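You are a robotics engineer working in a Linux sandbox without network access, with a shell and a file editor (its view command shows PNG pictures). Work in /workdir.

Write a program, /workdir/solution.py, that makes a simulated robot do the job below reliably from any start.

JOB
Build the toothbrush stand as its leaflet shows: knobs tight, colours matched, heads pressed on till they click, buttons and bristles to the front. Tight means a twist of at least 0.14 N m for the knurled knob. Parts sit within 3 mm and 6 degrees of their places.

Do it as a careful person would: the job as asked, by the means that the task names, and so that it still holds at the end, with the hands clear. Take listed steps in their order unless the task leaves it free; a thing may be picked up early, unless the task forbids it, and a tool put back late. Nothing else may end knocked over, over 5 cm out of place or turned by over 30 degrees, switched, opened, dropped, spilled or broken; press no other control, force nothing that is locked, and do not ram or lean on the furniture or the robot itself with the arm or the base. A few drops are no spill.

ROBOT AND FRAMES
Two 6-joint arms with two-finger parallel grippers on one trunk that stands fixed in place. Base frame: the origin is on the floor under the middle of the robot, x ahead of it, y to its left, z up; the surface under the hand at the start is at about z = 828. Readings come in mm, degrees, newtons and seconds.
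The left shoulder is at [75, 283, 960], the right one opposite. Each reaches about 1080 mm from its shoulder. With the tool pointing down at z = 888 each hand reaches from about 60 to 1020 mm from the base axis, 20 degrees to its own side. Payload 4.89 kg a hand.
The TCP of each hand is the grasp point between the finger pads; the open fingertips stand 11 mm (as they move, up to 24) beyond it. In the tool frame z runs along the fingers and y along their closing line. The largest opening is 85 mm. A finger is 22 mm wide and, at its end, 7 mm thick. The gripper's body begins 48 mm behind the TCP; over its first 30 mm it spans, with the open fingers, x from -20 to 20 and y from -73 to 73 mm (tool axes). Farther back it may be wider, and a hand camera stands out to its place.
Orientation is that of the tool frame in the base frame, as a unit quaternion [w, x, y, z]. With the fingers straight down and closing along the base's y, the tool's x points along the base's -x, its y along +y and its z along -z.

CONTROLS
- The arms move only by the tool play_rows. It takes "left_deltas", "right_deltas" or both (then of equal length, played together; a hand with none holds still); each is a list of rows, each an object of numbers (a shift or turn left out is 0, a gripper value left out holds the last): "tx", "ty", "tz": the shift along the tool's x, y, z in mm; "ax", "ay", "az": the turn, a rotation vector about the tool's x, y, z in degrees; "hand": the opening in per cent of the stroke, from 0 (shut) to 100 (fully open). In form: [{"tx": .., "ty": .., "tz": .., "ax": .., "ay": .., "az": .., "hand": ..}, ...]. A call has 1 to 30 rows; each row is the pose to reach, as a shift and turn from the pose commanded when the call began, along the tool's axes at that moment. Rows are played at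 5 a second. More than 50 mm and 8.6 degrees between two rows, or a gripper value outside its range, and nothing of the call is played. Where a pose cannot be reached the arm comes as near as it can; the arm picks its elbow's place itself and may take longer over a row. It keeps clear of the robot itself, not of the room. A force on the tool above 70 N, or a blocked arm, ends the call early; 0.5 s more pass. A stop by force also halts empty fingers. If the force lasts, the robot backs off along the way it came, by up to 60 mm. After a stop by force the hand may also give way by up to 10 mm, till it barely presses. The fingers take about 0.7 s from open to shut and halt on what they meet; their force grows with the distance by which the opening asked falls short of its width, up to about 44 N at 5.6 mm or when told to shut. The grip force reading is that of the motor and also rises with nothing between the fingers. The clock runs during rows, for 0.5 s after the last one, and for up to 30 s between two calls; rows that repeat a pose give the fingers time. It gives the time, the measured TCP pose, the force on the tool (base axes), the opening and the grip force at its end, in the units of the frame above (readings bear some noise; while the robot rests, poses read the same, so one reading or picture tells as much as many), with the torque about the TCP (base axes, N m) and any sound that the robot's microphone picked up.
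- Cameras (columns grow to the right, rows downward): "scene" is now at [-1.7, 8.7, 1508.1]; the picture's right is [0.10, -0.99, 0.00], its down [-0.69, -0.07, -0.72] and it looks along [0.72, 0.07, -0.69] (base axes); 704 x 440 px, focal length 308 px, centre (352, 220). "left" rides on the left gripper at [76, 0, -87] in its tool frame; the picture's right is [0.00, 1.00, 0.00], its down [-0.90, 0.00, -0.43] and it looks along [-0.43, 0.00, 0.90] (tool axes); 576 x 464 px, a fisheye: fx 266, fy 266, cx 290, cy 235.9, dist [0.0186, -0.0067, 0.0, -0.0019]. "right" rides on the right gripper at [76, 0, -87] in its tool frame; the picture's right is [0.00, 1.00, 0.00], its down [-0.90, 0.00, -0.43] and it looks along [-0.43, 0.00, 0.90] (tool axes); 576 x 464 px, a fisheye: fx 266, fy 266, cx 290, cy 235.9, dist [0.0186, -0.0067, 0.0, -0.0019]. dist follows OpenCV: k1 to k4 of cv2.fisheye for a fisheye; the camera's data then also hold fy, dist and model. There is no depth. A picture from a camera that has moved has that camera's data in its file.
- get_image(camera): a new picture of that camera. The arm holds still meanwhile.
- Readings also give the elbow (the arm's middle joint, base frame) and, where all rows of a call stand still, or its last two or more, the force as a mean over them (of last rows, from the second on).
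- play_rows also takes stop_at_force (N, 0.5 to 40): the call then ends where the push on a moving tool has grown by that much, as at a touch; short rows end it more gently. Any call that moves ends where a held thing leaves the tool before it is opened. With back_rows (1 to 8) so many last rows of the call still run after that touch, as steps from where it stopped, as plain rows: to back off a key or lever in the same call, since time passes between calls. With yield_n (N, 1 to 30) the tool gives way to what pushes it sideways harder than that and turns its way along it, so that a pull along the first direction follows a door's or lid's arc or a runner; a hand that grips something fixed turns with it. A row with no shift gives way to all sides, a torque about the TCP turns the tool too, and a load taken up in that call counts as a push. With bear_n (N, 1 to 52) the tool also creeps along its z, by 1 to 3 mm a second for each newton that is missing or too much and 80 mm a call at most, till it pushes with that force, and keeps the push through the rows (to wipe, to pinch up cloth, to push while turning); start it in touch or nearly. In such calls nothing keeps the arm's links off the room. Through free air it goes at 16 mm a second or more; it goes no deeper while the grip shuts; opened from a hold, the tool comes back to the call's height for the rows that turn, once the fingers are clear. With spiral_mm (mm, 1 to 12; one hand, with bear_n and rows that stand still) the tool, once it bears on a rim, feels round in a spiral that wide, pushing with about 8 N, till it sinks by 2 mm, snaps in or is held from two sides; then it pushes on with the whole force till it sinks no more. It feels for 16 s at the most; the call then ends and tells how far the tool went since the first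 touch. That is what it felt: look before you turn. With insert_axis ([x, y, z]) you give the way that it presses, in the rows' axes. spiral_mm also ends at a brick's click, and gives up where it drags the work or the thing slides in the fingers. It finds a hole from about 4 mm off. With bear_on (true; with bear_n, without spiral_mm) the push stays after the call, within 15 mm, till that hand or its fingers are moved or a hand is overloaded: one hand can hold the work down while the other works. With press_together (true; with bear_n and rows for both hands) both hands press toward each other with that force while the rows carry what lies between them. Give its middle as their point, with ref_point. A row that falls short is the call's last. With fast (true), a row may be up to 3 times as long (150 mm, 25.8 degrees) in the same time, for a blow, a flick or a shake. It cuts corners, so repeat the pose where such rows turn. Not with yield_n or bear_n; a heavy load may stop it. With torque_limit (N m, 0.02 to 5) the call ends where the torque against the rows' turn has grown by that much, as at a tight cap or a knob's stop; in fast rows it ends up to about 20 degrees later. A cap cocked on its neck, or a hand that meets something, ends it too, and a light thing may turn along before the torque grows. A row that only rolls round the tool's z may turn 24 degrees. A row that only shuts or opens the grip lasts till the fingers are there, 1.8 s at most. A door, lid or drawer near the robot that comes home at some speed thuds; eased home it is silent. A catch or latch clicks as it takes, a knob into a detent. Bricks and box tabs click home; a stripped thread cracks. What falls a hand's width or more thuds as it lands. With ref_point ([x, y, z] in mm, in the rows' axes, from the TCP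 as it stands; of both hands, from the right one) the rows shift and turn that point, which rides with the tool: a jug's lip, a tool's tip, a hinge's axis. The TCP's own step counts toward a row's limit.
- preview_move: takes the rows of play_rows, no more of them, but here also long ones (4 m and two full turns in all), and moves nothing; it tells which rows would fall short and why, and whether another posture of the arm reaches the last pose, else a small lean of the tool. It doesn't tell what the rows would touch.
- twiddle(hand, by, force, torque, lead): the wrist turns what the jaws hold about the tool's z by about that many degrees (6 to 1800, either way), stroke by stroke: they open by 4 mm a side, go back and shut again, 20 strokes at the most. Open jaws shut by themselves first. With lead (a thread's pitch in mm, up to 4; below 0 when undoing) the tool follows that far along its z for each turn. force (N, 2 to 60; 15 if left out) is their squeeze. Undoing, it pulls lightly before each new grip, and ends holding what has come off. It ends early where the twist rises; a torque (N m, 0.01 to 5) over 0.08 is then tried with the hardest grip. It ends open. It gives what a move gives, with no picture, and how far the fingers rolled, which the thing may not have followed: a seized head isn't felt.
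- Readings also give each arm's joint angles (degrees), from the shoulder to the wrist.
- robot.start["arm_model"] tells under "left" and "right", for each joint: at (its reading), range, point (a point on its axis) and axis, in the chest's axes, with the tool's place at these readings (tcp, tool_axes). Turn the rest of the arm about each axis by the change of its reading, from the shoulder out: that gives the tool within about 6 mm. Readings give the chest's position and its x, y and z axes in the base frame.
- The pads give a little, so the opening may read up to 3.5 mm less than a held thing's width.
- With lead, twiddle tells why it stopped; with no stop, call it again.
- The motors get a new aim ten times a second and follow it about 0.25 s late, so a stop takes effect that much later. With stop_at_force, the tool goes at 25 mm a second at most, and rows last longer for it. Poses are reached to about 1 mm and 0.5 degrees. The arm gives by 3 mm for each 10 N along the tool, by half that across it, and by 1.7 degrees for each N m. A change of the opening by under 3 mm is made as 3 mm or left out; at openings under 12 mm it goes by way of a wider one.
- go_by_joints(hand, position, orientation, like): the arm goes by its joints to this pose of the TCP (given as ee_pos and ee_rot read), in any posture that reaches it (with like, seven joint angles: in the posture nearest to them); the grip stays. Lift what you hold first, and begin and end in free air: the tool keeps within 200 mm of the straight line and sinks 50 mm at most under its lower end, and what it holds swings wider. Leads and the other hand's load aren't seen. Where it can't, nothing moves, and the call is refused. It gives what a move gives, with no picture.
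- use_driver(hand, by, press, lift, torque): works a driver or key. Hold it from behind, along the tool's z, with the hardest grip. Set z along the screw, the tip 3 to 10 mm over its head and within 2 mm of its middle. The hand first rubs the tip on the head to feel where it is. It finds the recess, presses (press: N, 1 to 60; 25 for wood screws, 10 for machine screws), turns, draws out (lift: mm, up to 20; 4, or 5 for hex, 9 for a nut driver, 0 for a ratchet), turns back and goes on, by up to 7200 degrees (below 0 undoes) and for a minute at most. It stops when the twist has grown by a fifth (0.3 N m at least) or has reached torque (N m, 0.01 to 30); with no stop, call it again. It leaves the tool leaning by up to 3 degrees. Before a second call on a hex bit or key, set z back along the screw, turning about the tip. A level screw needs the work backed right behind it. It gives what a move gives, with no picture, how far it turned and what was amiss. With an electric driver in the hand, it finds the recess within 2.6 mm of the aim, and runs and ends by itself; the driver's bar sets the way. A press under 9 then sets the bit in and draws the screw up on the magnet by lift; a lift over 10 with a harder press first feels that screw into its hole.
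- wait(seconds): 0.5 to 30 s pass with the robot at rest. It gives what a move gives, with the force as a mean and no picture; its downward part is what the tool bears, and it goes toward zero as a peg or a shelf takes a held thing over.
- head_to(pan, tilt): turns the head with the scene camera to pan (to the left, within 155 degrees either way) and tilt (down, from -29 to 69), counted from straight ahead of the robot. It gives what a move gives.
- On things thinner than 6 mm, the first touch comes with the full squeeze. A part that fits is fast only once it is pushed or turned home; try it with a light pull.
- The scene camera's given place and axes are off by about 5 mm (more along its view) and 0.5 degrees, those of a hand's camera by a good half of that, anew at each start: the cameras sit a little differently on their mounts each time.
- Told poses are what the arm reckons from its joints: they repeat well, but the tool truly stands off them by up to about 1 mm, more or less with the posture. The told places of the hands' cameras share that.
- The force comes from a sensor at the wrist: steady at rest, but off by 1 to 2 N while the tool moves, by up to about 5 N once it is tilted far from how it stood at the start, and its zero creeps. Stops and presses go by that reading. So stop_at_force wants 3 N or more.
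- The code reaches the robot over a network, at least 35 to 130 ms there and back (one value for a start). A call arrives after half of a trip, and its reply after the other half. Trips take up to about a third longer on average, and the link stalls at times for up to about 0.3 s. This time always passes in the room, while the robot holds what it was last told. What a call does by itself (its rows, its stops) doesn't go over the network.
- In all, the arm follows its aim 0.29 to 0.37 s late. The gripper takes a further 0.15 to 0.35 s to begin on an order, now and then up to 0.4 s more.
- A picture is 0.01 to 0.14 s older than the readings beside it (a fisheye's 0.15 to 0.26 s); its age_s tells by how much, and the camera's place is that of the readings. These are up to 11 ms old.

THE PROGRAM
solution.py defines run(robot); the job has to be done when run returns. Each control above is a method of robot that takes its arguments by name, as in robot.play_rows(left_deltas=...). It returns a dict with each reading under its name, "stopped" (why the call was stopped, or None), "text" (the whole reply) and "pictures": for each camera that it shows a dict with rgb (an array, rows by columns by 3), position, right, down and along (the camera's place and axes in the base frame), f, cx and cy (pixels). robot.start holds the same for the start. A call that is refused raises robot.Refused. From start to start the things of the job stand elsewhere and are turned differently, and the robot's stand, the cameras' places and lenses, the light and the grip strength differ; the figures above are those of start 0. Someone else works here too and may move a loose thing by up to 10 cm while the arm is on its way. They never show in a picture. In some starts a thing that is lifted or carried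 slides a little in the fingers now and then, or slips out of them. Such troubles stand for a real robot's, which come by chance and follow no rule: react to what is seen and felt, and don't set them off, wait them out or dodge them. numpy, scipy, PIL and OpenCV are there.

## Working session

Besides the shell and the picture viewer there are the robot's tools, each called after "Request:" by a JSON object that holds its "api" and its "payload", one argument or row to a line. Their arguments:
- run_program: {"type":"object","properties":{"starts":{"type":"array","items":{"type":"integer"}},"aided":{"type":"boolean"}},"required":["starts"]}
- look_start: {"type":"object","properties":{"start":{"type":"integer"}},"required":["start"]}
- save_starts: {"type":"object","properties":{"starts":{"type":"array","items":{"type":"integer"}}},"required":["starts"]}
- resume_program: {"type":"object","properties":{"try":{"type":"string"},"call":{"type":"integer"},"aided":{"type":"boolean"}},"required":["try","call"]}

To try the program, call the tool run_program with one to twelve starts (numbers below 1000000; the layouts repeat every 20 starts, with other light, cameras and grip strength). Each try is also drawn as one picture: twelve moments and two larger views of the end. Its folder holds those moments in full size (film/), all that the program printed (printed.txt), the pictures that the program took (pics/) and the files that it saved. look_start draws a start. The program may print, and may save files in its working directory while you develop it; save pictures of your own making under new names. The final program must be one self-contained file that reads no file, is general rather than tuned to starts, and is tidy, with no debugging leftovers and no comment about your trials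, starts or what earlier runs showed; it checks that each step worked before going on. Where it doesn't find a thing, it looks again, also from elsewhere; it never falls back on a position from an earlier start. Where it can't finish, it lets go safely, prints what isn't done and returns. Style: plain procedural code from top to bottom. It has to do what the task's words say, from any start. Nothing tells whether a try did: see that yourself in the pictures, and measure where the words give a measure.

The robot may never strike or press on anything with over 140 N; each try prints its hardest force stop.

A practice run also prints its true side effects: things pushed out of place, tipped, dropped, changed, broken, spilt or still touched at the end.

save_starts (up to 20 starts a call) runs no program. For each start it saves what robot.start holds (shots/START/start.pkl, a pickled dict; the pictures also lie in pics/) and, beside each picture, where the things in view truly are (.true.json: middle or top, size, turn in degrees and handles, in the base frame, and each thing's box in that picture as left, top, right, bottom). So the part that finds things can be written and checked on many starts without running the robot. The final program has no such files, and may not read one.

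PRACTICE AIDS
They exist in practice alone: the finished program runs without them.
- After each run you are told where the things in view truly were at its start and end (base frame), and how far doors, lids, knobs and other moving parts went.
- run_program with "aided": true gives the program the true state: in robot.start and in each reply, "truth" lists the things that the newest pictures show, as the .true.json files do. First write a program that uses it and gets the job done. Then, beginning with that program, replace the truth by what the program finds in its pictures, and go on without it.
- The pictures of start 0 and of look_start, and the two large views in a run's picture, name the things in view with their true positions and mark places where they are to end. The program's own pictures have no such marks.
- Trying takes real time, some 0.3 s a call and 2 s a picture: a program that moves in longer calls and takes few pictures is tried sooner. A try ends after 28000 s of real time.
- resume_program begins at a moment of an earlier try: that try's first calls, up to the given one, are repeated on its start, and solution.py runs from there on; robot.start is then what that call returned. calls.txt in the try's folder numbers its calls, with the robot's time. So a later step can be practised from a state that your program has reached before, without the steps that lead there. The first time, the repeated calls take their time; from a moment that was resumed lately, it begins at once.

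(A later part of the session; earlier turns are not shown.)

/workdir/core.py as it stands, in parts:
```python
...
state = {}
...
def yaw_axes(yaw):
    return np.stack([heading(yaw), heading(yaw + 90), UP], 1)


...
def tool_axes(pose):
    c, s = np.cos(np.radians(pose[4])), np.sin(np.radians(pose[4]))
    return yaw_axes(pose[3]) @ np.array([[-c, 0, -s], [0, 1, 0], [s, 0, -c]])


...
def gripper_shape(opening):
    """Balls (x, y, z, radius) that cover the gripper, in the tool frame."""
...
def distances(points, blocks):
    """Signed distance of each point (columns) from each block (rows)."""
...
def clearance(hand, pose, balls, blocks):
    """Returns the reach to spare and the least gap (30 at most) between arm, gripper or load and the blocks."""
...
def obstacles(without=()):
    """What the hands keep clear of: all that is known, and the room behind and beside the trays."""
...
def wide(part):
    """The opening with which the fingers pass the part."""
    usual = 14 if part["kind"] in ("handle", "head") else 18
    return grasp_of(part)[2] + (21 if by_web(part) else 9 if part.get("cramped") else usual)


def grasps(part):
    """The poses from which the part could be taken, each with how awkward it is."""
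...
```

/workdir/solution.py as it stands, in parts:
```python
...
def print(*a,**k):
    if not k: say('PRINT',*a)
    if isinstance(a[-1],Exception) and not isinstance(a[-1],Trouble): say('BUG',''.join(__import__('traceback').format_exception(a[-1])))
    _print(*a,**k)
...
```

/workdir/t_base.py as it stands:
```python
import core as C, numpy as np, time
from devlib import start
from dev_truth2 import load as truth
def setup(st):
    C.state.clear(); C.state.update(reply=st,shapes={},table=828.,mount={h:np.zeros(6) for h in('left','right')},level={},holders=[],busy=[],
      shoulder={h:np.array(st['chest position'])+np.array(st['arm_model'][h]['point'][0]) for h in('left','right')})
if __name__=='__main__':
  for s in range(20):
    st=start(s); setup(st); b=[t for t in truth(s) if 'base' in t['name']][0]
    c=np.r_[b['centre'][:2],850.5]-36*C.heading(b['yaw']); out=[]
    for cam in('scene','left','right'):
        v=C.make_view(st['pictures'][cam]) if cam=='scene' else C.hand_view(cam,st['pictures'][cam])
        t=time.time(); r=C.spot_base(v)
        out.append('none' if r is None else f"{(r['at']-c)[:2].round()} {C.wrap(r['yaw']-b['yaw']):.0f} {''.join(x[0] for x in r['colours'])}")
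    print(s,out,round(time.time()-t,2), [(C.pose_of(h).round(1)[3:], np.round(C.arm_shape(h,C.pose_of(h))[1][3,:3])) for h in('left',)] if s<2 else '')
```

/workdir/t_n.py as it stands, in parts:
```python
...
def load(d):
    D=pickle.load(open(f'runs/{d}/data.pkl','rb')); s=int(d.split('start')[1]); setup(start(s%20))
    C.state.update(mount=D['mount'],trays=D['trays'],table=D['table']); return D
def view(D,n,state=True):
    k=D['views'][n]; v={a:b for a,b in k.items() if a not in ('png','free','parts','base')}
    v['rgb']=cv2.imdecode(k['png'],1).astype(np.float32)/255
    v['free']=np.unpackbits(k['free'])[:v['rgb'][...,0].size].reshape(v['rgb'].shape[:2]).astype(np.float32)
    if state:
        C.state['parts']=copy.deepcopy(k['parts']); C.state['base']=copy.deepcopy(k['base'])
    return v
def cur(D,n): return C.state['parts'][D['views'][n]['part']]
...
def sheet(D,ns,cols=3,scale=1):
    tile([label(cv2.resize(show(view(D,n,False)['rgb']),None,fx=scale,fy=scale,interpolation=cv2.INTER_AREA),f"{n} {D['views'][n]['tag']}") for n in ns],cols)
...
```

Request:
{"api": "run_program", "payload": {
  "starts": [256,257,258,259,260,261,262,263,264,265,266,267],
  "aided": true
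}}

```text
start 256: the program ran to its end; ended at 784 s after 346 calls; force stops 0; side effects: none; picture: runs/046_start256/film.png
truly, at the start (base frame, mm): toothbrush stand base middle [741.0, 22.0, 876.0], turned -87.0 degrees; spacer tube middle [691.0, 348.0, 859.0], turned -90.0 degrees; spacer tube middle [658.0, 464.0, 859.0], turned 14.0 degrees; bamboo rack plate middle [744.0, 352.0, 850.0], turned -92.0 degrees; rinsing beaker middle [647.0, 291.0, 874.0], turned -92.0 degrees; blue brush handle middle [714.0, -321.0, 907.0], turned -90.0 degrees; pink brush handle middle [714.0, -197.0, 907.0], turned -90.0 degrees; green brush handle middle [714.0, -383.0, 907.0], turned -90.0 degrees; orange brush handle middle [714.0, -259.0, 907.0], turned -90.0 degrees; knurled knob middle [625.0, 386.0, 841.0], turned -92.0 degrees; knurled knob middle [680.0, 384.0, 841.0], turned -92.0 degrees; blue brush head middle [617.0, -259.0, 866.0], turned -90.0 degrees; pink brush head middle [617.0, -383.0, 866.0], turned -90.0 degrees; green brush head middle [617.0, -197.0, 866.0], turned -90.0 degrees; orange brush head middle [617.0, -321.0, 866.0], turned -90.0 degrees; stand parts tray middle [679.0, 354.0, 837.0], turned -92.0 degrees
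truly, at the end (base frame, mm): toothbrush stand base middle [740.0, 22.0, 876.0], turned -87.0 degrees; spacer tube middle [743.0, -48.0, 877.0], turned -92.0 degrees; spacer tube middle [732.0, 164.0, 877.0], turned 13.0 degrees; bamboo rack plate middle [738.0, 59.0, 909.0], turned -87.0 degrees; rinsing beaker middle [746.0, -99.0, 892.0], turned -47.0 degrees; blue brush handle middle [735.0, 126.0, 925.0], turned -87.0 degrees; pink brush handle middle [736.0, 80.0, 925.0], turned -87.0 degrees; green brush handle middle [739.0, 36.0, 925.0], turned -87.0 degrees; orange brush handle middle [741.0, -9.0, 925.0], turned -87.0 degrees; knurled knob middle [743.0, -48.0, 922.0], turned -97.0 degrees; knurled knob middle [732.0, 164.0, 922.0], turned -93.0 degrees; blue brush head middle [733.0, 126.0, 1014.0], turned -87.0 degrees; pink brush head middle [735.0, 80.0, 1014.0], turned -87.0 degrees; green brush head middle [737.0, 36.0, 1014.0], turned -87.0 degrees; orange brush head middle [740.0, -8.0, 1014.0], turned -87.0 degrees; stand parts tray middle [679.0, 355.0, 837.0], turned -92.0 degrees
The stand is built.

start 257: the program ran to its end; ended at 836 s after 404 calls; force stops 0; side effects: none; picture: runs/046_start257/film.png
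truly, at the start (base frame, mm): toothbrush stand base middle [656.0, 17.0, 876.0], turned 128.0 degrees; spacer tube middle [626.0, 454.0, 859.0], turned -99.0 degrees; spacer tube middle [668.0, 351.0, 859.0], turned 86.0 degrees; bamboo rack plate middle [731.0, 346.0, 850.0], turned -99.0 degrees; rinsing beaker middle [594.0, 311.0, 874.0], turned -132.0 degrees; blue brush handle middle [721.0, -332.0, 907.0], turned -84.0 degrees; pink brush handle middle [709.0, -209.0, 907.0], turned -84.0 degrees; green brush handle middle [727.0, -394.0, 907.0], turned -84.0 degrees; orange brush handle middle [715.0, -271.0, 907.0], turned -84.0 degrees; knurled knob middle [600.0, 412.0, 841.0], turned -157.0 degrees; knurled knob middle [674.0, 404.0, 841.0], turned 110.0 degrees; blue brush head middle [618.0, -280.0, 866.0], turned -84.0 degrees; pink brush head middle [631.0, -403.0, 866.0], turned -84.0 degrees; green brush head middle [612.0, -218.0, 866.0], turned -84.0 degrees; orange brush head middle [624.0, -342.0, 866.0], turned -84.0 degrees; stand parts tray middle [666.0, 356.0, 837.0], turned -99.0 degrees
truly, at the end (base frame, mm): toothbrush stand base middle [655.0, 16.0, 876.0], turned 128.0 degrees; spacer tube middle [742.0, -95.0, 877.0], turned -89.0 degrees; spacer tube middle [611.0, 71.0, 877.0], turned 90.0 degrees; bamboo rack plate middle [677.0, -13.0, 909.0], turned -52.0 degrees; rinsing beaker middle [579.0, 112.0, 892.0], turned -132.0 degrees; blue brush handle middle [719.0, -66.0, 925.0], turned 128.0 degrees; pink brush handle middle [690.0, -30.0, 925.0], turned 126.0 degrees; green brush handle middle [663.0, 5.0, 925.0], turned 125.0 degrees; orange brush handle middle [635.0, 41.0, 925.0], turned 126.0 degrees; knurled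 knob middle [742.0, -95.0, 922.0], turned -154.0 degrees; knurled knob middle [612.0, 72.0, 922.0], turned 90.0 degrees; blue brush head middle [720.0, -65.0, 1014.0], turned 129.0 degrees; pink brush head middle [692.0, -29.0, 1014.0], turned 128.0 degrees; green brush head middle [664.0, 6.0, 1014.0], turned 129.0 degrees; orange brush head middle [637.0, 42.0, 1014.0], turned 128.0 degrees; stand parts tray middle [666.0, 356.0, 837.0], turned -99.0 degrees
The stand is built.

start 258: the program ran to its end; ended at 889 s after 377 calls; force stops 0; side effects: none; picture: runs/046_start258/film.png
truly, at the start (base frame, mm): toothbrush stand base middle [729.0, -23.0, 876.0], turned 100.0 degrees; spacer tube middle [639.0, 404.0, 859.0], turned -44.0 degrees; spacer tube middle [681.0, 366.0, 859.0], turned 43.0 degrees; bamboo rack plate middle [730.0, 296.0, 850.0], turned -95.0 degrees; rinsing beaker middle [617.0, 245.0, 874.0], turned -50.0 degrees; blue brush handle middle [710.0, -376.0, 907.0], turned -93.0 degrees; pink brush handle middle [717.0, -252.0, 907.0], turned -93.0 degrees; green brush handle middle [706.0, -438.0, 907.0], turned -93.0 degrees; orange brush handle middle [713.0, -314.0, 907.0], turned -93.0 degrees; knurled knob middle [613.0, 336.0, 841.0], turned -95.0 degrees; knurled knob middle [668.0, 332.0, 841.0], turned -95.0 degrees; blue brush head middle [616.0, -308.0, 866.0], turned -93.0 degrees; pink brush head middle [609.0, -432.0, 866.0], turned -93.0 degrees; green brush head middle [620.0, -246.0, 866.0], turned -93.0 degrees; orange brush head middle [613.0, -370.0, 866.0], turned -93.0 degrees; stand parts tray middle [665.0, 302.0, 837.0], turned -95.0 degrees
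truly, at the end (base frame, mm): toothbrush stand base middle [729.0, -24.0, 876.0], turned 101.0 degrees; spacer tube middle [756.0, -164.0, 877.0], turned -75.0 degrees; spacer tube middle [716.0, 45.0, 877.0], turned 44.0 degrees; bamboo rack plate middle [736.0, -60.0, 909.0], turned -79.0 degrees; rinsing beaker middle [706.0, 97.0, 892.0], turned -82.0 degrees; blue brush handle middle [748.0, -126.0, 925.0], turned 101.0 degrees; pink brush handle middle [740.0, -82.0, 925.0], turned 101.0 degrees; green brush handle middle [731.0, -38.0, 925.0], turned 100.0 degrees; orange brush handle middle [723.0, 7.0, 925.0], turned 100.0 degrees; knurled knob middle [755.0, -163.0, 922.0], turned -107.0 degrees; knurled knob middle [716.0, 45.0, 922.0], turned -96.0 degrees; blue brush head middle [750.0, -126.0, 1014.0], turned 101.0 degrees; pink brush head middle [742.0, -82.0, 1014.0], turned 101.0 degrees; green brush head middle [733.0, -37.0, 1014.0], turned 101.0 degrees; orange brush head middle [725.0, 7.0, 1014.0], turned 101.0 degrees; toothbrush tray middle [662.0, -342.0, 841.0], turned -93.0 degrees
The stand is built.

start 259: the program ran to its end; ended at 937 s after 409 calls; force stops 0; side effects: none; picture: runs/046_start259/film.png
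truly, at the start (base frame, mm): toothbrush stand base middle [756.0, 86.0, 876.0], turned -89.0 degrees; spacer tube middle [653.0, 287.0, 859.0], turned -26.0 degrees; spacer tube middle [646.0, 400.0, 859.0], turned 180.0 degrees; bamboo rack plate middle [784.0, 415.0, 850.0], turned -86.0 degrees; rinsing beaker middle [714.0, 376.0, 874.0], turned 91.0 degrees; blue brush handle middle [761.0, -280.0, 907.0], turned -93.0 degrees; pink brush handle middle [768.0, -156.0, 907.0], turned -93.0 degrees; green brush handle middle [758.0, -342.0, 907.0], turned -93.0 degrees; orange brush handle middle [765.0, -218.0, 907.0], turned -93.0 degrees; knurled knob middle [662.0, 436.0, 841.0], turned -86.0 degrees; knurled knob middle [717.0, 440.0, 841.0], turned -86.0 degrees; blue brush head middle [668.0, -213.0, 866.0], turned -93.0 degrees; pink brush head middle [661.0, -337.0, 866.0], turned -93.0 degrees; green brush head middle [671.0, -151.0, 866.0], turned -93.0 degrees; orange brush head middle [664.0, -275.0, 866.0], turned -93.0 degrees; toothbrush tray middle [713.0, -246.0, 841.0], turned -93.0 degrees
truly, at the end (base frame, mm): toothbrush stand base middle [756.0, 85.0, 876.0], turned -88.0 degrees; spacer tube middle [752.0, 227.0, 877.0], turned -26.0 degrees; spacer tube middle [758.0, 15.0, 877.0], turned 180.0 degrees; bamboo rack plate middle [755.0, 121.0, 909.0], turned -88.0 degrees; rinsing beaker middle [759.0, -37.0, 892.0], turned 137.0 degrees; blue brush handle middle [754.0, 188.0, 925.0], turned -87.0 degrees; pink brush handle middle [755.0, 144.0, 925.0], turned -88.0 degrees; green brush handle middle [756.0, 98.0, 925.0], turned -88.0 degrees; orange brush handle middle [758.0, 53.0, 925.0], turned -88.0 degrees; knurled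 knob middle [758.0, 15.0, 922.0], turned -91.0 degrees; knurled knob middle [752.0, 227.0, 922.0], turned -130.0 degrees; blue brush head middle [752.0, 188.0, 1014.0], turned -89.0 degrees; pink brush head middle [753.0, 144.0, 1014.0], turned -88.0 degrees; green brush head middle [755.0, 98.0, 1014.0], turned -86.0 degrees; orange brush head middle [756.0, 53.0, 1014.0], turned -88.0 degrees
Mishap: the knob is not where it was
Mishap: the left hand was stopped: stopped in row 19 (left hand): the held thing left the tool; the commanded pose is now the measured one
The stand is built.

start 260: the program ran to its end; ended at 791 s after 353 calls; force stops 0; side effects: none; picture: runs/046_start260/film.png
truly, at the start (base frame, mm): toothbrush stand base middle [659.0, 78.0, 876.0], turned -86.0 degrees; spacer tube middle [650.0, 508.0, 859.0], turned -160.0 degrees; spacer tube middle [627.0, 396.0, 859.0], turned 177.0 degrees; bamboo rack plate middle [743.0, 390.0, 850.0], turned -94.0 degrees; rinsing beaker middle [632.0, 307.0, 874.0], turned 148.0 degrees; blue brush handle middle [699.0, -291.0, 907.0], turned -88.0 degrees; pink brush handle middle [694.0, -168.0, 907.0], turned -88.0 degrees; green brush handle middle [702.0, -353.0, 907.0], turned -88.0 degrees; orange brush handle middle [696.0, -229.0, 907.0], turned -88.0 degrees; knurled knob middle [625.0, 428.0, 841.0], turned -94.0 degrees; knurled knob middle [680.0, 424.0, 841.0], turned -94.0 degrees; blue brush head middle [599.0, -234.0, 866.0], turned -88.0 degrees; pink brush head middle [605.0, -357.0, 866.0], turned -88.0 degrees; green brush head middle [597.0, -172.0, 866.0], turned -88.0 degrees; orange brush head middle [602.0, -296.0, 866.0], turned -88.0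 degrees; stand parts tray middle [678.0, 394.0, 837.0], turned -94.0 degrees
truly, at the end (base frame, mm): toothbrush stand base middle [659.0, 79.0, 876.0], turned -86.0 degrees; spacer tube middle [649.0, 220.0, 877.0], turned -176.0 degrees; spacer tube middle [663.0, 9.0, 877.0], turned 177.0 degrees; bamboo rack plate middle [657.0, 114.0, 909.0], turned -86.0 degrees; rinsing beaker middle [666.0, -44.0, 892.0], turned -166.0 degrees; blue brush handle middle [653.0, 182.0, 925.0], turned -86.0 degrees; pink brush handle middle [655.0, 137.0, 925.0], turned -87.0 degrees; green brush handle middle [658.0, 93.0, 925.0], turned -87.0 degrees; orange brush handle middle [661.0, 48.0, 925.0], turned -87.0 degrees; knurled knob middle [663.0, 9.0, 922.0], turned -97.0 degrees; knurled knob middle [649.0, 220.0, 922.0], turned -94.0 degrees; blue brush head middle [651.0, 182.0, 1014.0], turned -87.0 degrees; pink brush head middle [654.0, 137.0, 1014.0], turned -86.0 degrees; green brush head middle [656.0, 93.0, 1014.0], turned -87.0 degrees; orange brush head middle [659.0, 48.0, 1014.0], turned -87.0 degrees; stand parts tray middle [678.0, 394.0, 837.0], turned -94.0 degrees
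The stand is built.

start 261: the program ran to its end; ended at 775 s after 336 calls; force stops 0; side effects: none; picture: runs/046_start261/film.png
truly, at the start (base frame, mm): toothbrush stand base middle [698.0, 24.0, 876.0], turned -98.0 degrees; spacer tube middle [699.0, 337.0, 859.0], turned -20.0 degrees; spacer tube middle [712.0, 417.0, 859.0], turned -11.0 degrees; bamboo rack plate middle [789.0, 356.0, 850.0], turned -86.0 degrees; rinsing beaker middle [684.0, 266.0, 874.0], turned 55.0 degrees; blue brush handle middle [755.0, -346.0, 907.0], turned -91.0 degrees; pink brush handle middle [756.0, -222.0, 907.0], turned -91.0 degrees; green brush handle middle [754.0, -408.0, 907.0], turned -91.0 degrees; orange brush handle middle [756.0, -284.0, 907.0], turned -91.0 degrees; knurled knob middle [674.0, 394.0, 841.0], turned 22.0 degrees; knurled knob middle [722.0, 382.0, 841.0], turned -86.0 degrees; blue brush head middle [659.0, -282.0, 866.0], turned -91.0 degrees; pink brush head middle [657.0, -406.0, 866.0], turned -91.0 degrees; green brush head middle [659.0, -220.0, 866.0], turned -91.0 degrees; orange brush head middle [658.0, -344.0, 866.0], turned -91.0 degrees; toothbrush tray middle [705.0, -314.0, 841.0], turned -91.0 degrees
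truly, at the end (base frame, mm): toothbrush stand base middle [699.0, 24.0, 876.0], turned -98.0 degrees; spacer tube middle [689.0, -46.0, 877.0], turned -35.0 degrees; spacer tube middle [720.0, 165.0, 877.0], turned -9.0 degrees; bamboo rack plate middle [704.0, 59.0, 909.0], turned -98.0 degrees; rinsing beaker middle [681.0, -98.0, 892.0], turned 85.0 degrees; blue brush handle middle [714.0, 125.0, 925.0], turned -99.0 degrees; pink brush handle middle [707.0, 81.0, 925.0], turned -98.0 degrees; green brush handle middle [700.0, 36.0, 925.0], turned -98.0 degrees; orange brush handle middle [694.0, -8.0, 925.0], turned -98.0 degrees; knurled knob middle [689.0, -45.0, 922.0], turned 22.0 degrees; knurled knob middle [719.0, 164.0, 922.0], turned -88.0 degrees; blue brush head middle [712.0, 126.0, 1014.0], turned -98.0 degrees; pink brush head middle [705.0, 81.0, 1014.0], turned -98.0 degrees; green brush head middle [699.0, 37.0, 1014.0], turned -99.0 degrees; orange brush head middle [693.0, -8.0, 1014.0], turned -98.0 degrees
The stand is built.

start 262: the program ran to its end; ended at 872 s after 391 calls; force stops 0; side effects: none; picture: runs/046_start262/film.png
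truly, at the start (base frame, mm): toothbrush stand base middle [778.0, 24.0, 876.0], turned -88.0 degrees; spacer tube middle [696.0, 456.0, 859.0], turned -92.0 degrees; spacer tube middle [777.0, 463.0, 859.0], turned -164.0 degrees; bamboo rack plate middle [835.0, 358.0, 850.0], turned -88.0 degrees; rinsing beaker middle [713.0, 313.0, 874.0], turned -47.0 degrees; blue brush handle middle [810.0, -336.0, 907.0], turned -92.0 degrees; pink brush handle middle [813.0, -212.0, 907.0], turned -92.0 degrees; green brush handle middle [808.0, -398.0, 907.0], turned -92.0 degrees; orange brush handle middle [812.0, -274.0, 907.0], turned -92.0 degrees; knurled knob middle [714.0, 383.0, 841.0], turned -88.0 degrees; knurled knob middle [769.0, 385.0, 841.0], turned -88.0 degrees; blue brush head middle [715.0, -271.0, 866.0], turned -92.0 degrees; pink brush head middle [711.0, -395.0, 866.0], turned -92.0 degrees; green brush head middle [717.0, -209.0, 866.0], turned -92.0 degrees; orange brush head middle [713.0, -333.0, 866.0], turned -92.0 degrees; toothbrush tray middle [761.0, -304.0, 841.0], turned -92.0 degrees
truly, at the end (base frame, mm): toothbrush stand base middle [778.0, 24.0, 876.0], turned -89.0 degrees; spacer tube middle [775.0, 167.0, 877.0], turned -47.0 degrees; spacer tube middle [779.0, -46.0, 877.0], turned 166.0 degrees; bamboo rack plate middle [777.0, 60.0, 909.0], turned -89.0 degrees; rinsing beaker middle [782.0, -98.0, 892.0], turned -76.0 degrees; blue brush handle middle [776.0, 128.0, 925.0], turned -89.0 degrees; pink brush handle middle [777.0, 83.0, 925.0], turned -88.0 degrees; green brush handle middle [778.0, 37.0, 925.0], turned -89.0 degrees; orange brush handle middle [779.0, -8.0, 925.0], turned -89.0 degrees; knurled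 knob middle [780.0, -46.0, 922.0], turned -96.0 degrees; knurled knob middle [774.0, 166.0, 922.0], turned -87.0 degrees; blue brush head middle [774.0, 128.0, 1014.0], turned -89.0 degrees; pink brush head middle [775.0, 83.0, 1014.0], turned -88.0 degrees; green brush head middle [776.0, 37.0, 1014.0], turned -89.0 degrees; orange brush head middle [777.0, -8.0, 1014.0], turned -89.0 degrees
Mishap: the knob is not where it was
The stand is built.

start 263: the program ran to its end; ended at 759 s after 352 calls; force stops 0; side effects: none; picture: runs/046_start263/film.png
truly, at the start (base frame, mm): toothbrush stand base middle [663.0, 84.0, 876.0], turned -100.0 degrees; spacer tube middle [581.0, 507.0, 859.0], turned -170.0 degrees; spacer tube middle [527.0, 470.0, 859.0], turned 162.0 degrees; bamboo rack plate middle [682.0, 411.0, 850.0], turned -86.0 degrees; rinsing beaker middle [610.0, 336.0, 874.0], turned 62.0 degrees; blue brush handle middle [668.0, -275.0, 907.0], turned -94.0 degrees; pink brush handle middle [677.0, -152.0, 907.0], turned -94.0 degrees; green brush handle middle [663.0, -337.0, 907.0], turned -94.0 degrees; orange brush handle middle [672.0, -214.0, 907.0], turned -94.0 degrees; knurled knob middle [560.0, 432.0, 841.0], turned -86.0 degrees; knurled knob middle [615.0, 436.0, 841.0], turned -86.0 degrees; blue brush head middle [576.0, -207.0, 866.0], turned -94.0 degrees; pink brush head middle [567.0, -330.0, 866.0], turned -94.0 degrees; green brush head middle [580.0, -145.0, 866.0], turned -94.0 degrees; orange brush head middle [571.0, -268.0, 866.0], turned -94.0 degrees; stand parts tray middle [617.0, 406.0, 837.0], turned -86.0 degrees
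truly, at the end (base frame, mm): toothbrush stand base middle [663.0, 83.0, 876.0], turned -99.0 degrees; spacer tube middle [686.0, 223.0, 877.0], turned 177.0 degrees; spacer tube middle [652.0, 14.0, 877.0], turned 162.0 degrees; bamboo rack plate middle [669.0, 118.0, 909.0], turned -99.0 degrees; rinsing beaker middle [643.0, -38.0, 892.0], turned 92.0 degrees; blue brush handle middle [679.0, 185.0, 925.0], turned -99.0 degrees; pink brush handle middle [673.0, 140.0, 925.0], turned -99.0 degrees; green brush handle middle [665.0, 96.0, 925.0], turned -99.0 degrees; orange brush handle middle [658.0, 51.0, 925.0], turned -100.0 degrees; knurled knob middle [652.0, 14.0, 922.0], turned -87.0 degrees; knurled knob middle [686.0, 223.0, 922.0], turned -86.0 degrees; blue brush head middle [677.0, 185.0, 1014.0], turned -99.0 degrees; pink brush head middle [671.0, 140.0, 1014.0], turned -99.0 degrees; green brush head middle [663.0, 96.0, 1014.0], turned -100.0 degrees; orange brush head middle [657.0, 51.0, 1014.0], turned -99.0 degrees; stand parts tray middle [617.0, 406.0, 837.0], turned -86.0 degrees
The stand is built.

start 264: the program ran to its end; ended at 794 s after 360 calls; force stops 0; side effects: none; picture: runs/046_start264/film.png
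truly, at the start (base frame, mm): toothbrush stand base middle [840.0, -65.0, 876.0], turned -97.0 degrees; spacer tube middle [723.0, 373.0, 859.0], turned 148.0 degrees; spacer tube middle [784.0, 355.0, 859.0], turned -117.0 degrees; bamboo rack plate middle [873.0, 252.0, 850.0], turned -92.0 degrees; rinsing beaker middle [781.0, 157.0, 874.0], turned -8.0 degrees; blue brush handle middle [871.0, -433.0, 907.0], turned -88.0 degrees; pink brush handle middle [868.0, -309.0, 907.0], turned -88.0 degrees; green brush handle middle [873.0, -495.0, 907.0], turned -88.0 degrees; orange brush handle middle [869.0, -371.0, 907.0], turned -88.0 degrees; knurled knob middle [760.0, 266.0, 841.0], turned -27.0 degrees; knurled knob middle [806.0, 270.0, 841.0], turned 80.0 degrees; blue brush head middle [773.0, -374.0, 866.0], turned -88.0 degrees; pink brush head middle [776.0, -498.0, 866.0], turned -88.0 degrees; green brush head middle [771.0, -312.0, 866.0], turned -88.0 degrees; orange brush head middle [774.0, -436.0, 866.0], turned -88.0 degrees; toothbrush tray middle [820.0, -403.0, 841.0], turned -88.0 degrees
truly, at the end (base frame, mm): toothbrush stand base middle [840.0, -66.0, 876.0], turned -97.0 degrees; spacer tube middle [831.0, -135.0, 877.0], turned 150.0 degrees; spacer tube middle [857.0, 76.0, 877.0], turned -117.0 degrees; bamboo rack plate middle [844.0, -31.0, 909.0], turned -97.0 degrees; rinsing beaker middle [824.0, -188.0, 892.0], turned 22.0 degrees; blue brush handle middle [853.0, 36.0, 925.0], turned -94.0 degrees; pink brush handle middle [847.0, -8.0, 925.0], turned -97.0 degrees; green brush handle middle [841.0, -53.0, 925.0], turned -97.0 degrees; orange brush handle middle [836.0, -98.0, 925.0], turned -95.0 degrees; knurled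 knob middle [831.0, -135.0, 922.0], turned -29.0 degrees; knurled knob middle [857.0, 75.0, 922.0], turned 81.0 degrees; blue brush head middle [851.0, 36.0, 1014.0], turned -97.0 degrees; pink brush head middle [845.0, -8.0, 1014.0], turned -97.0 degrees; green brush head middle [839.0, -53.0, 1014.0], turned -97.0 degrees; orange brush head middle [834.0, -97.0, 1014.0], turned -97.0 degrees
The stand is built.

start 265: the program ran to its end; ended at 908 s after 373 calls; force stops 0; side effects: none; picture: runs/046_start265/film.png
truly, at the start (base frame, mm): toothbrush stand base middle [764.0, 82.0, 876.0], turned 80.0 degrees; spacer tube middle [689.0, 491.0, 859.0], turned -87.0 degrees; spacer tube middle [758.0, 470.0, 859.0], turned 120.0 degrees; bamboo rack plate middle [813.0, 407.0, 850.0], turned -87.0 degrees; rinsing beaker middle [695.0, 362.0, 874.0], turned 88.0 degrees; blue brush handle middle [814.0, -271.0, 907.0], turned -90.0 degrees; pink brush handle middle [814.0, -147.0, 907.0], turned -90.0 degrees; green brush handle middle [814.0, -333.0, 907.0], turned -90.0 degrees; orange brush handle middle [814.0, -209.0, 907.0], turned -90.0 degrees; knurled knob middle [692.0, 431.0, 841.0], turned -87.0 degrees; knurled knob middle [739.0, 429.0, 841.0], turned -105.0 degrees; blue brush head middle [717.0, -209.0, 866.0], turned -90.0 degrees; pink brush head middle [717.0, -333.0, 866.0], turned -90.0 degrees; green brush head middle [717.0, -147.0, 866.0], turned -90.0 degrees; orange brush head middle [717.0, -271.0, 866.0], turned -90.0 degrees; toothbrush tray middle [764.0, -240.0, 841.0], turned -90.0 degrees
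truly, at the end (base frame, mm): toothbrush stand base middle [763.0, 82.0, 876.0], turned 80.0 degrees; spacer tube middle [740.0, -58.0, 877.0], turned -106.0 degrees; spacer tube middle [775.0, 151.0, 877.0], turned 122.0 degrees; bamboo rack plate middle [757.0, 46.0, 909.0], turned -99.0 degrees; rinsing beaker middle [784.0, 203.0, 892.0], turned 43.0 degrees; blue brush handle middle [746.0, -20.0, 925.0], turned 81.0 degrees; pink brush handle middle [753.0, 24.0, 925.0], turned 81.0 degrees; green brush handle middle [761.0, 69.0, 925.0], turned 82.0 degrees; orange brush handle middle [768.0, 112.0, 925.0], turned 82.0 degrees; knurled knob middle [739.0, -58.0, 922.0], turned -56.0 degrees; knurled knob middle [775.0, 151.0, 922.0], turned -107.0 degrees; blue brush head middle [747.0, -20.0, 1014.0], turned 81.0 degrees; pink brush head middle [755.0, 24.0, 1014.0], turned 80.0 degrees; green brush head middle [763.0, 68.0, 1014.0], turned 81.0 degrees; orange brush head middle [770.0, 112.0, 1014.0], turned 81.0 degrees
The stand is built.

start 266: the program ran to its end; ended at 821 s after 346 calls; force stops 0; side effects: none; picture: runs/046_start266/film.png
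truly, at the start (base frame, mm): toothbrush stand base middle [717.0, 39.0, 876.0], turned 61.0 degrees; spacer tube middle [644.0, 333.0, 859.0], turned 118.0 degrees; spacer tube middle [626.0, 415.0, 859.0], turned -129.0 degrees; bamboo rack plate middle [779.0, 350.0, 850.0], turned -90.0 degrees; rinsing beaker middle [646.0, 272.0, 874.0], turned -174.0 degrees; blue brush handle middle [774.0, -343.0, 907.0], turned -92.0 degrees; pink brush handle middle [778.0, -219.0, 907.0], turned -92.0 degrees; green brush handle middle [772.0, -405.0, 907.0], turned -92.0 degrees; orange brush handle middle [776.0, -281.0, 907.0], turned -92.0 degrees; knurled knob middle [659.0, 380.0, 841.0], turned -90.0 degrees; knurled knob middle [714.0, 380.0, 841.0], turned -90.0 degrees; blue brush head middle [679.0, -278.0, 866.0], turned -92.0 degrees; pink brush head middle [675.0, -402.0, 866.0], turned -92.0 degrees; green brush head middle [681.0, -216.0, 866.0], turned -92.0 degrees; orange brush head middle [677.0, -340.0, 866.0], turned -92.0 degrees; stand parts tray middle [714.0, 350.0, 837.0], turned -90.0 degrees
truly, at the end (base frame, mm): toothbrush stand base middle [717.0, 39.0, 876.0], turned 61.0 degrees; spacer tube middle [750.0, 101.0, 877.0], turned 58.0 degrees; spacer tube middle [649.0, -86.0, 877.0], turned -134.0 degrees; bamboo rack plate middle [700.0, 7.0, 909.0], turned -119.0 degrees; rinsing beaker middle [776.0, 147.0, 892.0], turned -175.0 degrees; blue brush handle middle [667.0, -52.0, 925.0], turned 62.0 degrees; pink brush handle middle [688.0, -13.0, 925.0], turned 62.0 degrees; green brush handle middle [710.0, 26.0, 925.0], turned 62.0 degrees; orange brush handle middle [732.0, 66.0, 925.0], turned 61.0 degrees; knurled knob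 middle [649.0, -86.0, 922.0], turned -111.0 degrees; knurled knob middle [751.0, 100.0, 922.0], turned -94.0 degrees; blue brush head middle [669.0, -53.0, 1014.0], turned 61.0 degrees; pink brush head middle [690.0, -14.0, 1014.0], turned 61.0 degrees; green brush head middle [712.0, 26.0, 1014.0], turned 61.0 degrees; orange brush head middle [733.0, 65.0, 1014.0], turned 61.0 degrees
The stand is built.

start 267: the program ran to its end; ended at 1040 s after 488 calls; force stops 0; side effects: none; picture: runs/046_start267/film.png
truly, at the start (base frame, mm): toothbrush stand base middle [654.0, 28.0, 876.0], turned -95.0 degrees; spacer tube middle [655.0, 314.0, 859.0], turned 103.0 degrees; spacer tube middle [612.0, 459.0, 859.0], turned 119.0 degrees; bamboo rack plate middle [728.0, 347.0, 850.0], turned -93.0 degrees; rinsing beaker middle [600.0, 257.0, 874.0], turned 23.0 degrees; blue brush handle middle [726.0, -324.0, 907.0], turned -89.0 degrees; pink brush handle middle [724.0, -200.0, 907.0], turned -89.0 degrees; green brush handle middle [727.0, -386.0, 907.0], turned -89.0 degrees; orange brush handle middle [725.0, -262.0, 907.0], turned -89.0 degrees; knurled knob middle [619.0, 391.0, 841.0], turned -164.0 degrees; knurled knob middle [669.0, 399.0, 841.0], turned 5.0 degrees; blue brush head middle [628.0, -263.0, 866.0], turned -89.0 degrees; pink brush head middle [630.0, -387.0, 866.0], turned -89.0 degrees; green brush head middle [627.0, -201.0, 866.0], turned -89.0 degrees; orange brush head middle [629.0, -325.0, 866.0], turned -89.0 degrees; toothbrush tray middle [676.0, -293.0, 841.0], turned -89.0 degrees
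truly, at the end (base frame, mm): toothbrush stand base middle [654.0, 28.0, 876.0], turned -95.0 degrees; spacer tube middle [666.0, 169.0, 877.0], turned 104.0 degrees; spacer tube middle [649.0, -42.0, 877.0], turned 164.0 degrees; bamboo rack plate middle [657.0, 63.0, 909.0], turned -94.0 degrees; rinsing beaker middle [600.0, 257.0, 874.0], turned 23.0 degrees; blue brush handle middle [726.0, -324.0, 907.0], turned -89.0 degrees; pink brush handle middle [724.0, -200.0, 907.0], turned -89.0 degrees; green brush handle middle [727.0, -386.0, 907.0], turned -89.0 degrees; orange brush handle middle [725.0, -262.0, 907.0], turned -89.0 degrees; knurled knob middle [727.0, 253.0, 841.0], turned -160.0 degrees; knurled knob middle [665.0, 169.0, 922.0], turned -29.0 degrees; blue brush head middle [628.0, -263.0, 866.0], turned -89.0 degrees; pink brush head middle [630.0, -387.0, 866.0], turned -89.0 degrees; green brush head middle [627.0, -201.0, 866.0], turned -89.0 degrees; orange brush head middle [629.0, -325.0, 866.0], turned -89.0 degrees; stand parts tray middle [663.0, 350.0, 837.0], turned -93.0 degrees
Mishap: the knob is not where it was
Mishap: the left hand was stopped: stopped in row 13 (left hand): the held thing left the tool; the commanded pose is now the measured one
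Mishap: there is no way to take the knob
Mishap: there is no way to take the knob
Mishap: there is no way to take the knob
Mishap: there is no way to take the knob
Mishap: there is no way to take the knob
Mishap: there is no way to take the knob
Not done: knob, blue handle, pink handle, green handle, orange handle, blue head, pink head, green head, orange head, beaker
```

```bash
cd /workdir; grep -c BUG runs/046*/out.txt | tr '\n' ' '; sed -n '/INSTALL knob/,$p' runs/046_start267/out.txt | grep -v "roll\|poise" | cut -c1-190 | head -60
```

```text
runs/046_start256/out.txt:0 runs/046_start257/out.txt:0 runs/046_start258/out.txt:0 runs/046_start259/out.txt:0 runs/046_start260/out.txt:0 runs/046_start261/out.txt:0 runs/046_start262/out.txt:0 runs/046_start263/out.txt:0 runs/046_start264/out.txt:0 runs/046_start265/out.txt:0 runs/046_start266/out.txt:0 runs/046_start267/out.txt:0  181.0 INSTALL knob -106.0 cpu 9
 181.0  plan ('left', [669.0, 398.0, 859.0, 60.0, 0.0], 30, [666.0, 169.0, 919.0], 0)
 184.8  find knob True [668.7, 398.2, 832.2] err [-0.3, -0.8, 0.2] yaw -95.0 lean 0.0/0 1.00(19) v37
 184.8  find beaker False [599.0, 255.7, 832.2] err [-1.0, -1.3, 0.7] yaw -113.0 lean 0.0/0  v37
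 193.4  find beaker True [600.1, 256.3, 832.2] err [0.1, -0.7, 0.7] yaw -113.0 lean 0.0/0 0.96(175) v39
 193.4  took False [599.0, 255.5, 1012.3, 64.7, -0.4] F=[-0.8, -0.2, 0.6] op=85.0
 193.4  plan ('left', [669.0, 398.0, 859.0, 60.0, 0.0], 30, [666.0, 169.0, 919.0], 0)
 196.1  find knob True [668.7, 398.4, 832.2] err [-0.3, -0.6, 0.2] yaw -95.0 lean 0.0/0 1.00(19) v40
 196.1  find beaker False [600.1, 256.3, 832.2] err [0.1, -0.7, 0.7] yaw -113.0 lean 0.0/0  v40
 200.3  took True [669.3, 398.3, 859.1, 60.3, 0.0] F=[-0.7, -0.2, 0.5] op=21.6
 207.8  stand True [657.5, 62.6, 850.7] -94.36 0.86(143)
 207.8  grip [0.3, -0.5, 28.6] err [-0.7, -0.4, 1.1] yaw -95.1 lean 0.2/1 1.00(19) v41
 210.6  down 4 N left 3.8 [665.5, 169.6, 948.6, 30.1, 0.1] F=[-1.1, 0.1, 1.3] op=21.6
 311.5     twiddled [665.2, 170.1, 941.3, -67.8, 0.0] F=[-0.2, -0.7, 0.4] op=31.9 [0.09, -0.04, 0.0]
 312.9 INSTALL knob 106.0 cpu 11
 312.9  plan ('left', [619.0, 390.0, 859.0, -0.0, 0.0], 0, [649.0, -43.0, 919.0], 0)
 316.7  find knob False [619.0, 390.2, 832.2] err [-66.0, 11.2, 0.2] yaw 75.0 lean 0.0/0  v42
 316.7   ! take the knob is not where it was 
 316.7 PRINT Mishap: the knob is not where it was
 316.7 RECOVER [619.3, 390.5, 894.7, 0.1, -0.3] F=[-0.4, -0.9, 1.0] op=40.0
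 331.3  find knob True [683.6, 379.0, 832.2] err [-1.4, 0.0, 0.2] yaw 75.0 lean 0.0/0 0.64(69) 0.65(70) 0.69(74) 0.35(38) 0.32(35) 0.35(38) v45
 353.0  find knob True [685.5, 378.1, 832.2] err [0.5, -0.9, 0.2] yaw 75.0 lean 0.0/0 0.77(139) 0.74(133) 0.22(40) 0.24(43) 0.76(136) v50
 353.0  examined True err [0.5, -0.9, 0.2] yaw 75.0 lean 0.0/0 [0.0, -0.0, 1.0]
 353.0  plan ('left', [686.0, 378.0, 859.0, 30.0, 0.0], 30, [649.0, -43.0, 919.0], 0)
 363.9  took True [685.2, 377.8, 858.7, 29.9, -0.1] F=[-0.4, -0.7, 1.0] op=21.6
 369.9     > play_rows ['stopped in row 13 (left hand): the held thing left the tool; the commanded pose is now the measured one']
 369.9   ! travel the left hand was stopped: stopped in row 13 (left hand): the held thing left the tool; the commanded pose is now the measured one 
 369.9 PRINT Mishap: the left hand was stopped: stopped in row 13 (left hand): the held thing left the tool; the commanded pose is now the measured one
 369.9 RECOVER [725.6, 219.7, 903.9, 29.9, -0.2] F=[-0.1, -0.6, 0.5] op=0.0
 385.3  find knob True [726.5, 251.8, 832.2] err [-0.5, -1.2, 0.2] yaw 70.0 lean 0.0/0 0.65(70) 0.66(71) 0.74(80) 0.30(32) 0.21(23) 0.35(38) v53
 407.4  find knob True [726.6, 252.0, 832.2] err [-0.4, -1.0, 0.2] yaw 70.0 lean 0.0/0 0.78(140) 0.62(112) 0.29(52) 0.29(52) 0.78(140) v58
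 407.4  examined True err [-0.4, -1.0, 0.2] yaw 70.0 lean 0.0/0 [0.0, -0.0, 1.0]
 407.4  plan None
 407.4  plan None
 407.4  plan None
 407.4  plan None
 407.4 PRINT Mishap: there is no way to take the knob
 407.4 RECOVER [763.0, 287.3, 1069.9, -135.3, -25.1] F=[-1.7, -0.3, 1.1] op=85.0
 427.4  find knob True [726.3, 251.4, 832.2] err [-0.7, -1.6, 0.2] yaw 70.0 lean 0.0/0 0.75(81) 0.71(77) 0.84(91) 0.25(27) 0.38(41) 0.22(24) v61
 449.5  find knob True [726.7, 251.9, 832.2] err [-0.3, -1.1, 0.2] yaw 70.0 lean 0.0/0 0.82(147) 0.87(157) 0.27(48) 0.23(42) 0.82(147) v66
 449.5  examined True err [-0.3, -1.1, 0.2] yaw 70.0 lean 0.0/0 [0.0, -0.0, 1.0]
 449.5  plan None
 449.5  plan None
 449.5  plan None
 449.5  plan None
 449.5 PRINT Mishap: there is no way to take the knob
 449.5 RECOVER [762.5, 287.1, 1068.7, -134.9, -24.9] F=[-2.5, -0.7, 0.9] op=85.0
 469.4  find knob False 0.0  0.69(75) 0.70(76) 0.80(86) 0.25(27) 0.37(40) 0.35(38) v69
 469.4  lying knob False 0.0    v69
 481.4  find knob False 0.0  0.64(69) 0.64(69) 0.74(80) 0.31(24) 0.23(25) 0.32(35) v72
 481.4  lying knob False 0.0    v72
 493.7  find knob False 0.0  0.30(32) 0.31(33) 0.31(34) 0.28(30) 0.20(22) 0.29(31) v75
 493.7  lying knob False 0.0    v75
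 506.1  find knob False 0.0  0.65(70) 0.69(74) 0.72(78) 0.34(37) 0.34(37) 0.30(32) v78
 506.1  lying knob False 0.0    v78
 518.0  find knob True [656.7, 130.3, 919.2] err [-8.3, -38.7, 6.2] yaw -61.0 lean 0.0/0 0.36(39) 0.78(84) 0.38(41) 0.37(40) 0.54(45) 0.28(30) v81
 538.9  find knob False [656.7, 130.3, 919.2] err [-8.3, -38.7, 6.2] yaw -61.0 lean 0.0/0 0.77(139) 0.29(53) 0.72(130) 0.22(39) v86
 538.9  lying knob False [656.7, 130.3, 919.2]  err [-8.3, -38.7, 6.2] yaw -61.0 lean 0.0/0  v86
 538.9  examined False err [-8.3, -38.7, 6.2] yaw -61.0 lean 0.0/0 [-0.0, 0.0, 1.0]
 538.9  lying knob False [656.7, 130.3, 919.2]  err [-8.3, -38.7, 6.2] yaw -61.0 lean 0.0/0  v86
```

```bash
cd /workdir && cat src/g_survey.py
```

```text
# ---------------------------------------------------------------- surveying

CALIBRATION_LOOKS = ((0, 0, 170), (0, -28, 140), (70, 0, 115), (100, 22, 120),
                     (0, 12, 115), (-70, 25, 120), (-120, 0, 115), (-40, -15, 125))
TRAY_LOOKS = {"left": ((0, 0, 150), (70, 0, 150), (-20, -20, 170)),
              "right": ((0, -20, 190), (40, -30, 170), (-40, -30, 170))}
SEARCH_LOOKS = ((0, -15, 200), (65, 0, 180), (-50, -20, 180))
SEAT_LOOKS = ((40, -20, 120), (-40, -20, 120))
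CLOSE_LOOKS = ((135, -25, 120), (45, -25, 120), (0, 10, 110), (-45, -25, 120), (-135, -25, 120))


def find_base():
    """Finds the base roughly, with the head's camera or else with a hand's."""
    base = spot_base(make_view(state["robot"].start["pictures"]["scene"]))
    for hand, sideways in (("right", 0), ("left", 0), ("right", -200), ("left", 200)):
        if base is None:
            base = spot_base(look_around(hand, (720, sideways, state["table"]), ((0, 0, 330),))[0])
    if base is None:
        raise Trouble("the base was not found")
    state["base"] = base


def calibrate(hand):
    """Looks at the discs from many sides to find the camera's true place on the hand."""
    for _ in range(3):
        views = look_around(hand, on_base(0), CALIBRATION_LOOKS[:1])
        state["base"] = spot_base(views[0]) or state["base"]
        if fit_mount(hand, views + look_around(hand, on_base(0), CALIBRATION_LOOKS[1:])):
            return
    raise Trouble("the base could not be measured")


def survey_tray(hand, colour, parts):
    """Finds the tray on the hand's side of the base, and the parts in it."""
    views, tray = [], None
    for aside, ahead in ((280, 0), (340, -90), (220, 90)):
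        if tray is None:
            point = on_base(36) + (ahead, SIDE[hand] * aside, 0)
            views += look_around(hand, point, ((0, -10, 270),))
            tray = spot_tray(views, point, colour)
    if tray is None:
        raise Trouble("the %s tray was not found" % hand)
    state["trays"][hand] = tray
    if hand == "left":
        tray["room"] = bare_reach(views, tray["at"], tray["yaw"] + 180, TRAY_HALF[0] + 16)
        state["edge"] = tray["at"][0] - bare_reach(views, tray["at"], 180, TRAY_HALF[1] + 12)
    views = look_around(hand, tray["at"] + UP * (10 if hand == "left" else 60), TRAY_LOOKS[hand])
    for part in parts:
        near = tray["at"] + UP * (TRAY_RIM if part["kind"] == "plate" else 0)
        part["last seen"] = near
        part["lost"] = not find_upright(views, part, near, 140)
        if part["kind"] in HOLDERS and not part["lost"]:
            state["holders"].append(post(part["at"], *HOLDERS[part["kind"]]))


def face_by_row(parts):
    """Handles and heads that stand in a row in their tray face across that row."""
    standing = [part for part in parts if "at" in part]
    tray = yaw_axes(state["trays"]["right"]["yaw"])
    slopes = []
    for first, second in itertools.combinations(standing, 2):
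        along, across, _ = (first["at"] - second["at"]) @ tray
        if first["kind"] == second["kind"] and abs(across) < 0.1 * abs(along):
            slopes.append(np.degrees(np.arctan(across / along)))
    for part in standing:
        part["axes"] = tray @ yaw_axes(np.median(slopes) if slopes else 0.0)


def survey():
    """Calibrates both hands' cameras on the base and finds the trays and all the parts."""
    brushes = parts_of("handle") + parts_of("head")
    others = [part for kind in ("plate", "beaker", "spacer", "knob") for part in parts_of(kind)]
    find_base()
    calibrate("right")
    survey_tray("right", "grey", brushes)
    face_by_row(brushes)
    calibrate("left")
    survey_tray("left", "black", others)
    for part in state["parts"]:
        if part["lost"]:
            search(part)


def nearer_hand(point):
    spare = {hand: arm_shape(hand, make_pose(np.r_[point[:2], state["table"] + 200], 0))[0] for hand in state["mount"]}
    return state["working"] if spare[state["working"]] > 60 else max(spare, key=spare.get)


def examine(part):
    """Looks at a roughly found part from all round: just where it is, which end is which, where it faces."""
    kind, middle = part["kind"], middle_of(part)
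    views, blocks = look_around(nearer_hand(middle), middle, CLOSE_LOOKS), obstacles([part])
    views = [view for view in views if distances(np.linspace(view["place"], middle + 8 * UP, 60), blocks).min() > 0] or views
    if not (find_standing(views, part, middle, 25) or find_lying(views, part, middle, 25)):
        part.setdefault("missed", []).append(middle)
        return False
    if kind == "knob" or (kind == "beaker" and not upright(part)):
        foot, top = (end_darkness(views, part, height) for height in (0, SIZE[kind][1]))
        if (top > foot) == (kind == "knob"):
            turn_over(part)
    moved = part.get("fallen") or np.linalg.norm(part["at"] - part["last seen"]) > 4
    if kind in ("handle", "head") and upright(part) and moved:
        yaw = (label_yaw if kind == "handle" else bristle_yaw)(views, part)
        part["axes"] = part["axes"] if yaw is None else yaw_axes(yaw)
    return True


def search(part):
    """Looks for a part where it was last seen, then all over the work area; returns whether it was found."""
    last = part["last seen"] = part.pop("at", part["last seen"])
    sweep = [on_base(36) + (ahead, aside, 0) for ahead in (-140, 90) for aside in (-460, -230, 0, 230, 420)]
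    points = [last] + sorted(sweep, key=lambda point: np.linalg.norm(point - last))
    points.insert(3, last)
    for point in points:
        point = np.r_[point[:2], state["table"] + 40]
        try:
            views = look_around(nearer_hand(point), point, SEARCH_LOOKS)
            if any(find(views, part, point, 150) and examine(part) for find in (find_standing, find_lying)):
                part.update(lost=False, fallen=not upright(part))
                return True
        except Trouble as trouble:
            print("Looking elsewhere:", trouble)
        part.pop("at", None)
    return False


def follow_stand(views, guesses=()):
    """Measures the stand anew, from where it was and from any guesses; returns whether the views showed it."""
    base = state["base"]
    before = base["at"], yaw_axes(base["yaw"])
    fits = [fit_outline(views, stand_outline, *guess, (8, 8, 0, 0, 0, 3), (6, 3, 1.5)) for guess in (before, *guesses)]
    at, axes, _, count = max(fits, key=lambda fit: fit[3])
    if count < 45:
        return False
    base["at"], base["yaw"] = at, bearing(axes[:, 0])
    for part in state["parts"]:
        if part.get("placed"):
            part["at"] = at + axes @ before[1].T @ (part["at"] - before[0])
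            part["axes"] = axes @ before[1].T @ part["axes"]
    return True


def locate_stand(hand):
    """Looks for the stand from farther off, in case it has been moved; returns the views taken."""
    views, level = [], UP * SEAT["plate"][0]
    for yaw in (0, 50, -50):
        views += look_around(hand, on_base(36) + level + (30, 0, 0), ((yaw, -20, 170),))
        if parts_of("plate", placed=True):
            ends = heading(state["base"]["yaw"])
            guesses = [(at - level, yaw_axes(bearing(axes[:, 0] * (axes[:, 0] @ ends))))
                       for at, axes in spot_plate(views, on_base(0) + level, 110)]
        else:
            guesses = [(base["at"], yaw_axes(base["yaw"])) for base in [spot_base(views[-1])] if base]
        if follow_stand(views, guesses):
            break
    return views
```

```bash
cd /workdir && grep -n "tray" runs/046_start267/out.txt | head; cat > t_y.py <<'E'
from t_n import *
D=load('046_start267'); C.state.update(edge=D['edge'],holders=D['holders'],working='left')
v=view(D,58); sheet(D,[53,54,56,58],2)
p=cur(D,58); p.update(at=np.array([726.6,252,832.2]),axes=C.yaw_axes(70),lost=False)
print(D['trays'], (p['at']-D['trays']['left']['at'])@C.yaw_axes(D['trays']['left']['yaw']))
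b=C.obstacles([p])
for cr in (False,True):
    p['cramped']=cr; res=[]
    for pose,c in C.grasps(p):
        balls=C.gripper_shape(C.wide(p)); cen=pose[:3]+balls[:,:3]@C.tool_axes(pose).T
        d=C.distances(cen,b)-balls[:,3]; i,j=np.unravel_index(d.argmin(),d.shape)
        res.append((round(C.clearance('left',pose,balls,b)[1],1),round(d.min(),1),pose.round().tolist(),i,b[i,:3].round().tolist(),b[i,12:15].tolist(),balls[j].round().tolist()))
    res.sort(key=lambda r:-r[0])
    for r in res[:4]: print(cr,r)
E
python3 t_y.py | cut -c1-250
```

```text
2:  31.4 tray ([671.7, -292.3, 828.7], -88.0)
12:  72.1 tray ([660.4, 346.5, 828.2], -94.0)
{'right': {'at': array([ 671.6555933 , -292.26544401,  828.73406062]), 'yaw': -88.0}, 'left': {'at': array([660.39911445, 346.46037298, 828.20645142]), 'yaw': -94.0, 'room': np.float64(151.0)}} [89.61233193 72.62884605  3.99354858]
False (np.float64(-3.7), np.float64(-3.7), [726.0, 247.0, 861.0, 85.0, -20.0], np.int64(52), [758.0, 340.0, 828.0], [130.0, 2.0, 18.0], [-8.0, -24.0, 19.0, 4.0])
False (np.float64(-3.7), np.float64(-3.7), [724.0, 248.0, 861.0, -125.0, 20.0], np.int64(52), [758.0, 340.0, 828.0], [130.0, 2.0, 18.0], [8.0, 24.0, 19.0, 4.0])
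False (np.float64(-3.7), np.float64(-3.7), [726.0, 247.0, 861.0, -95.0, 20.0], np.int64(52), [758.0, 340.0, 828.0], [130.0, 2.0, 18.0], [8.0, 24.0, 19.0, 4.0])
False (np.float64(-3.7), np.float64(-3.7), [726.0, 245.0, 861.0, 85.0, -30.0], np.int64(52), [758.0, 340.0, 828.0], [130.0, 2.0, 18.0], [0.0, -24.0, 19.0, 4.0])
True (np.float64(-1.9), np.float64(-1.9), [726.0, 254.0, 861.0, -65.0, -30.0], np.int64(52), [758.0, 340.0, 828.0], [130.0, 2.0, 18.0], [-8.0, 19.0, 20.0, 4.0])
True (np.float64(-1.9), np.float64(-1.9), [726.0, 254.0, 861.0, 115.0, 30.0], np.int64(52), [758.0, 340.0, 828.0], [130.0, 2.0, 18.0], [8.0, -19.0, 20.0, 4.0])
True (np.float64(-2.1), np.float64(-2.1), [725.0, 256.0, 861.0, -65.0, -38.0], np.int64(52), [758.0, 340.0, 828.0], [130.0, 2.0, 18.0], [6.0, 24.0, 15.0, 4.0])
True (np.float64(-2.1), np.float64(-2.1), [725.0, 256.0, 861.0, 115.0, 38.0], np.int64(52), [758.0, 340.0, 828.0], [130.0, 2.0, 18.0], [-6.0, -24.0, 15.0, 4.0])
```

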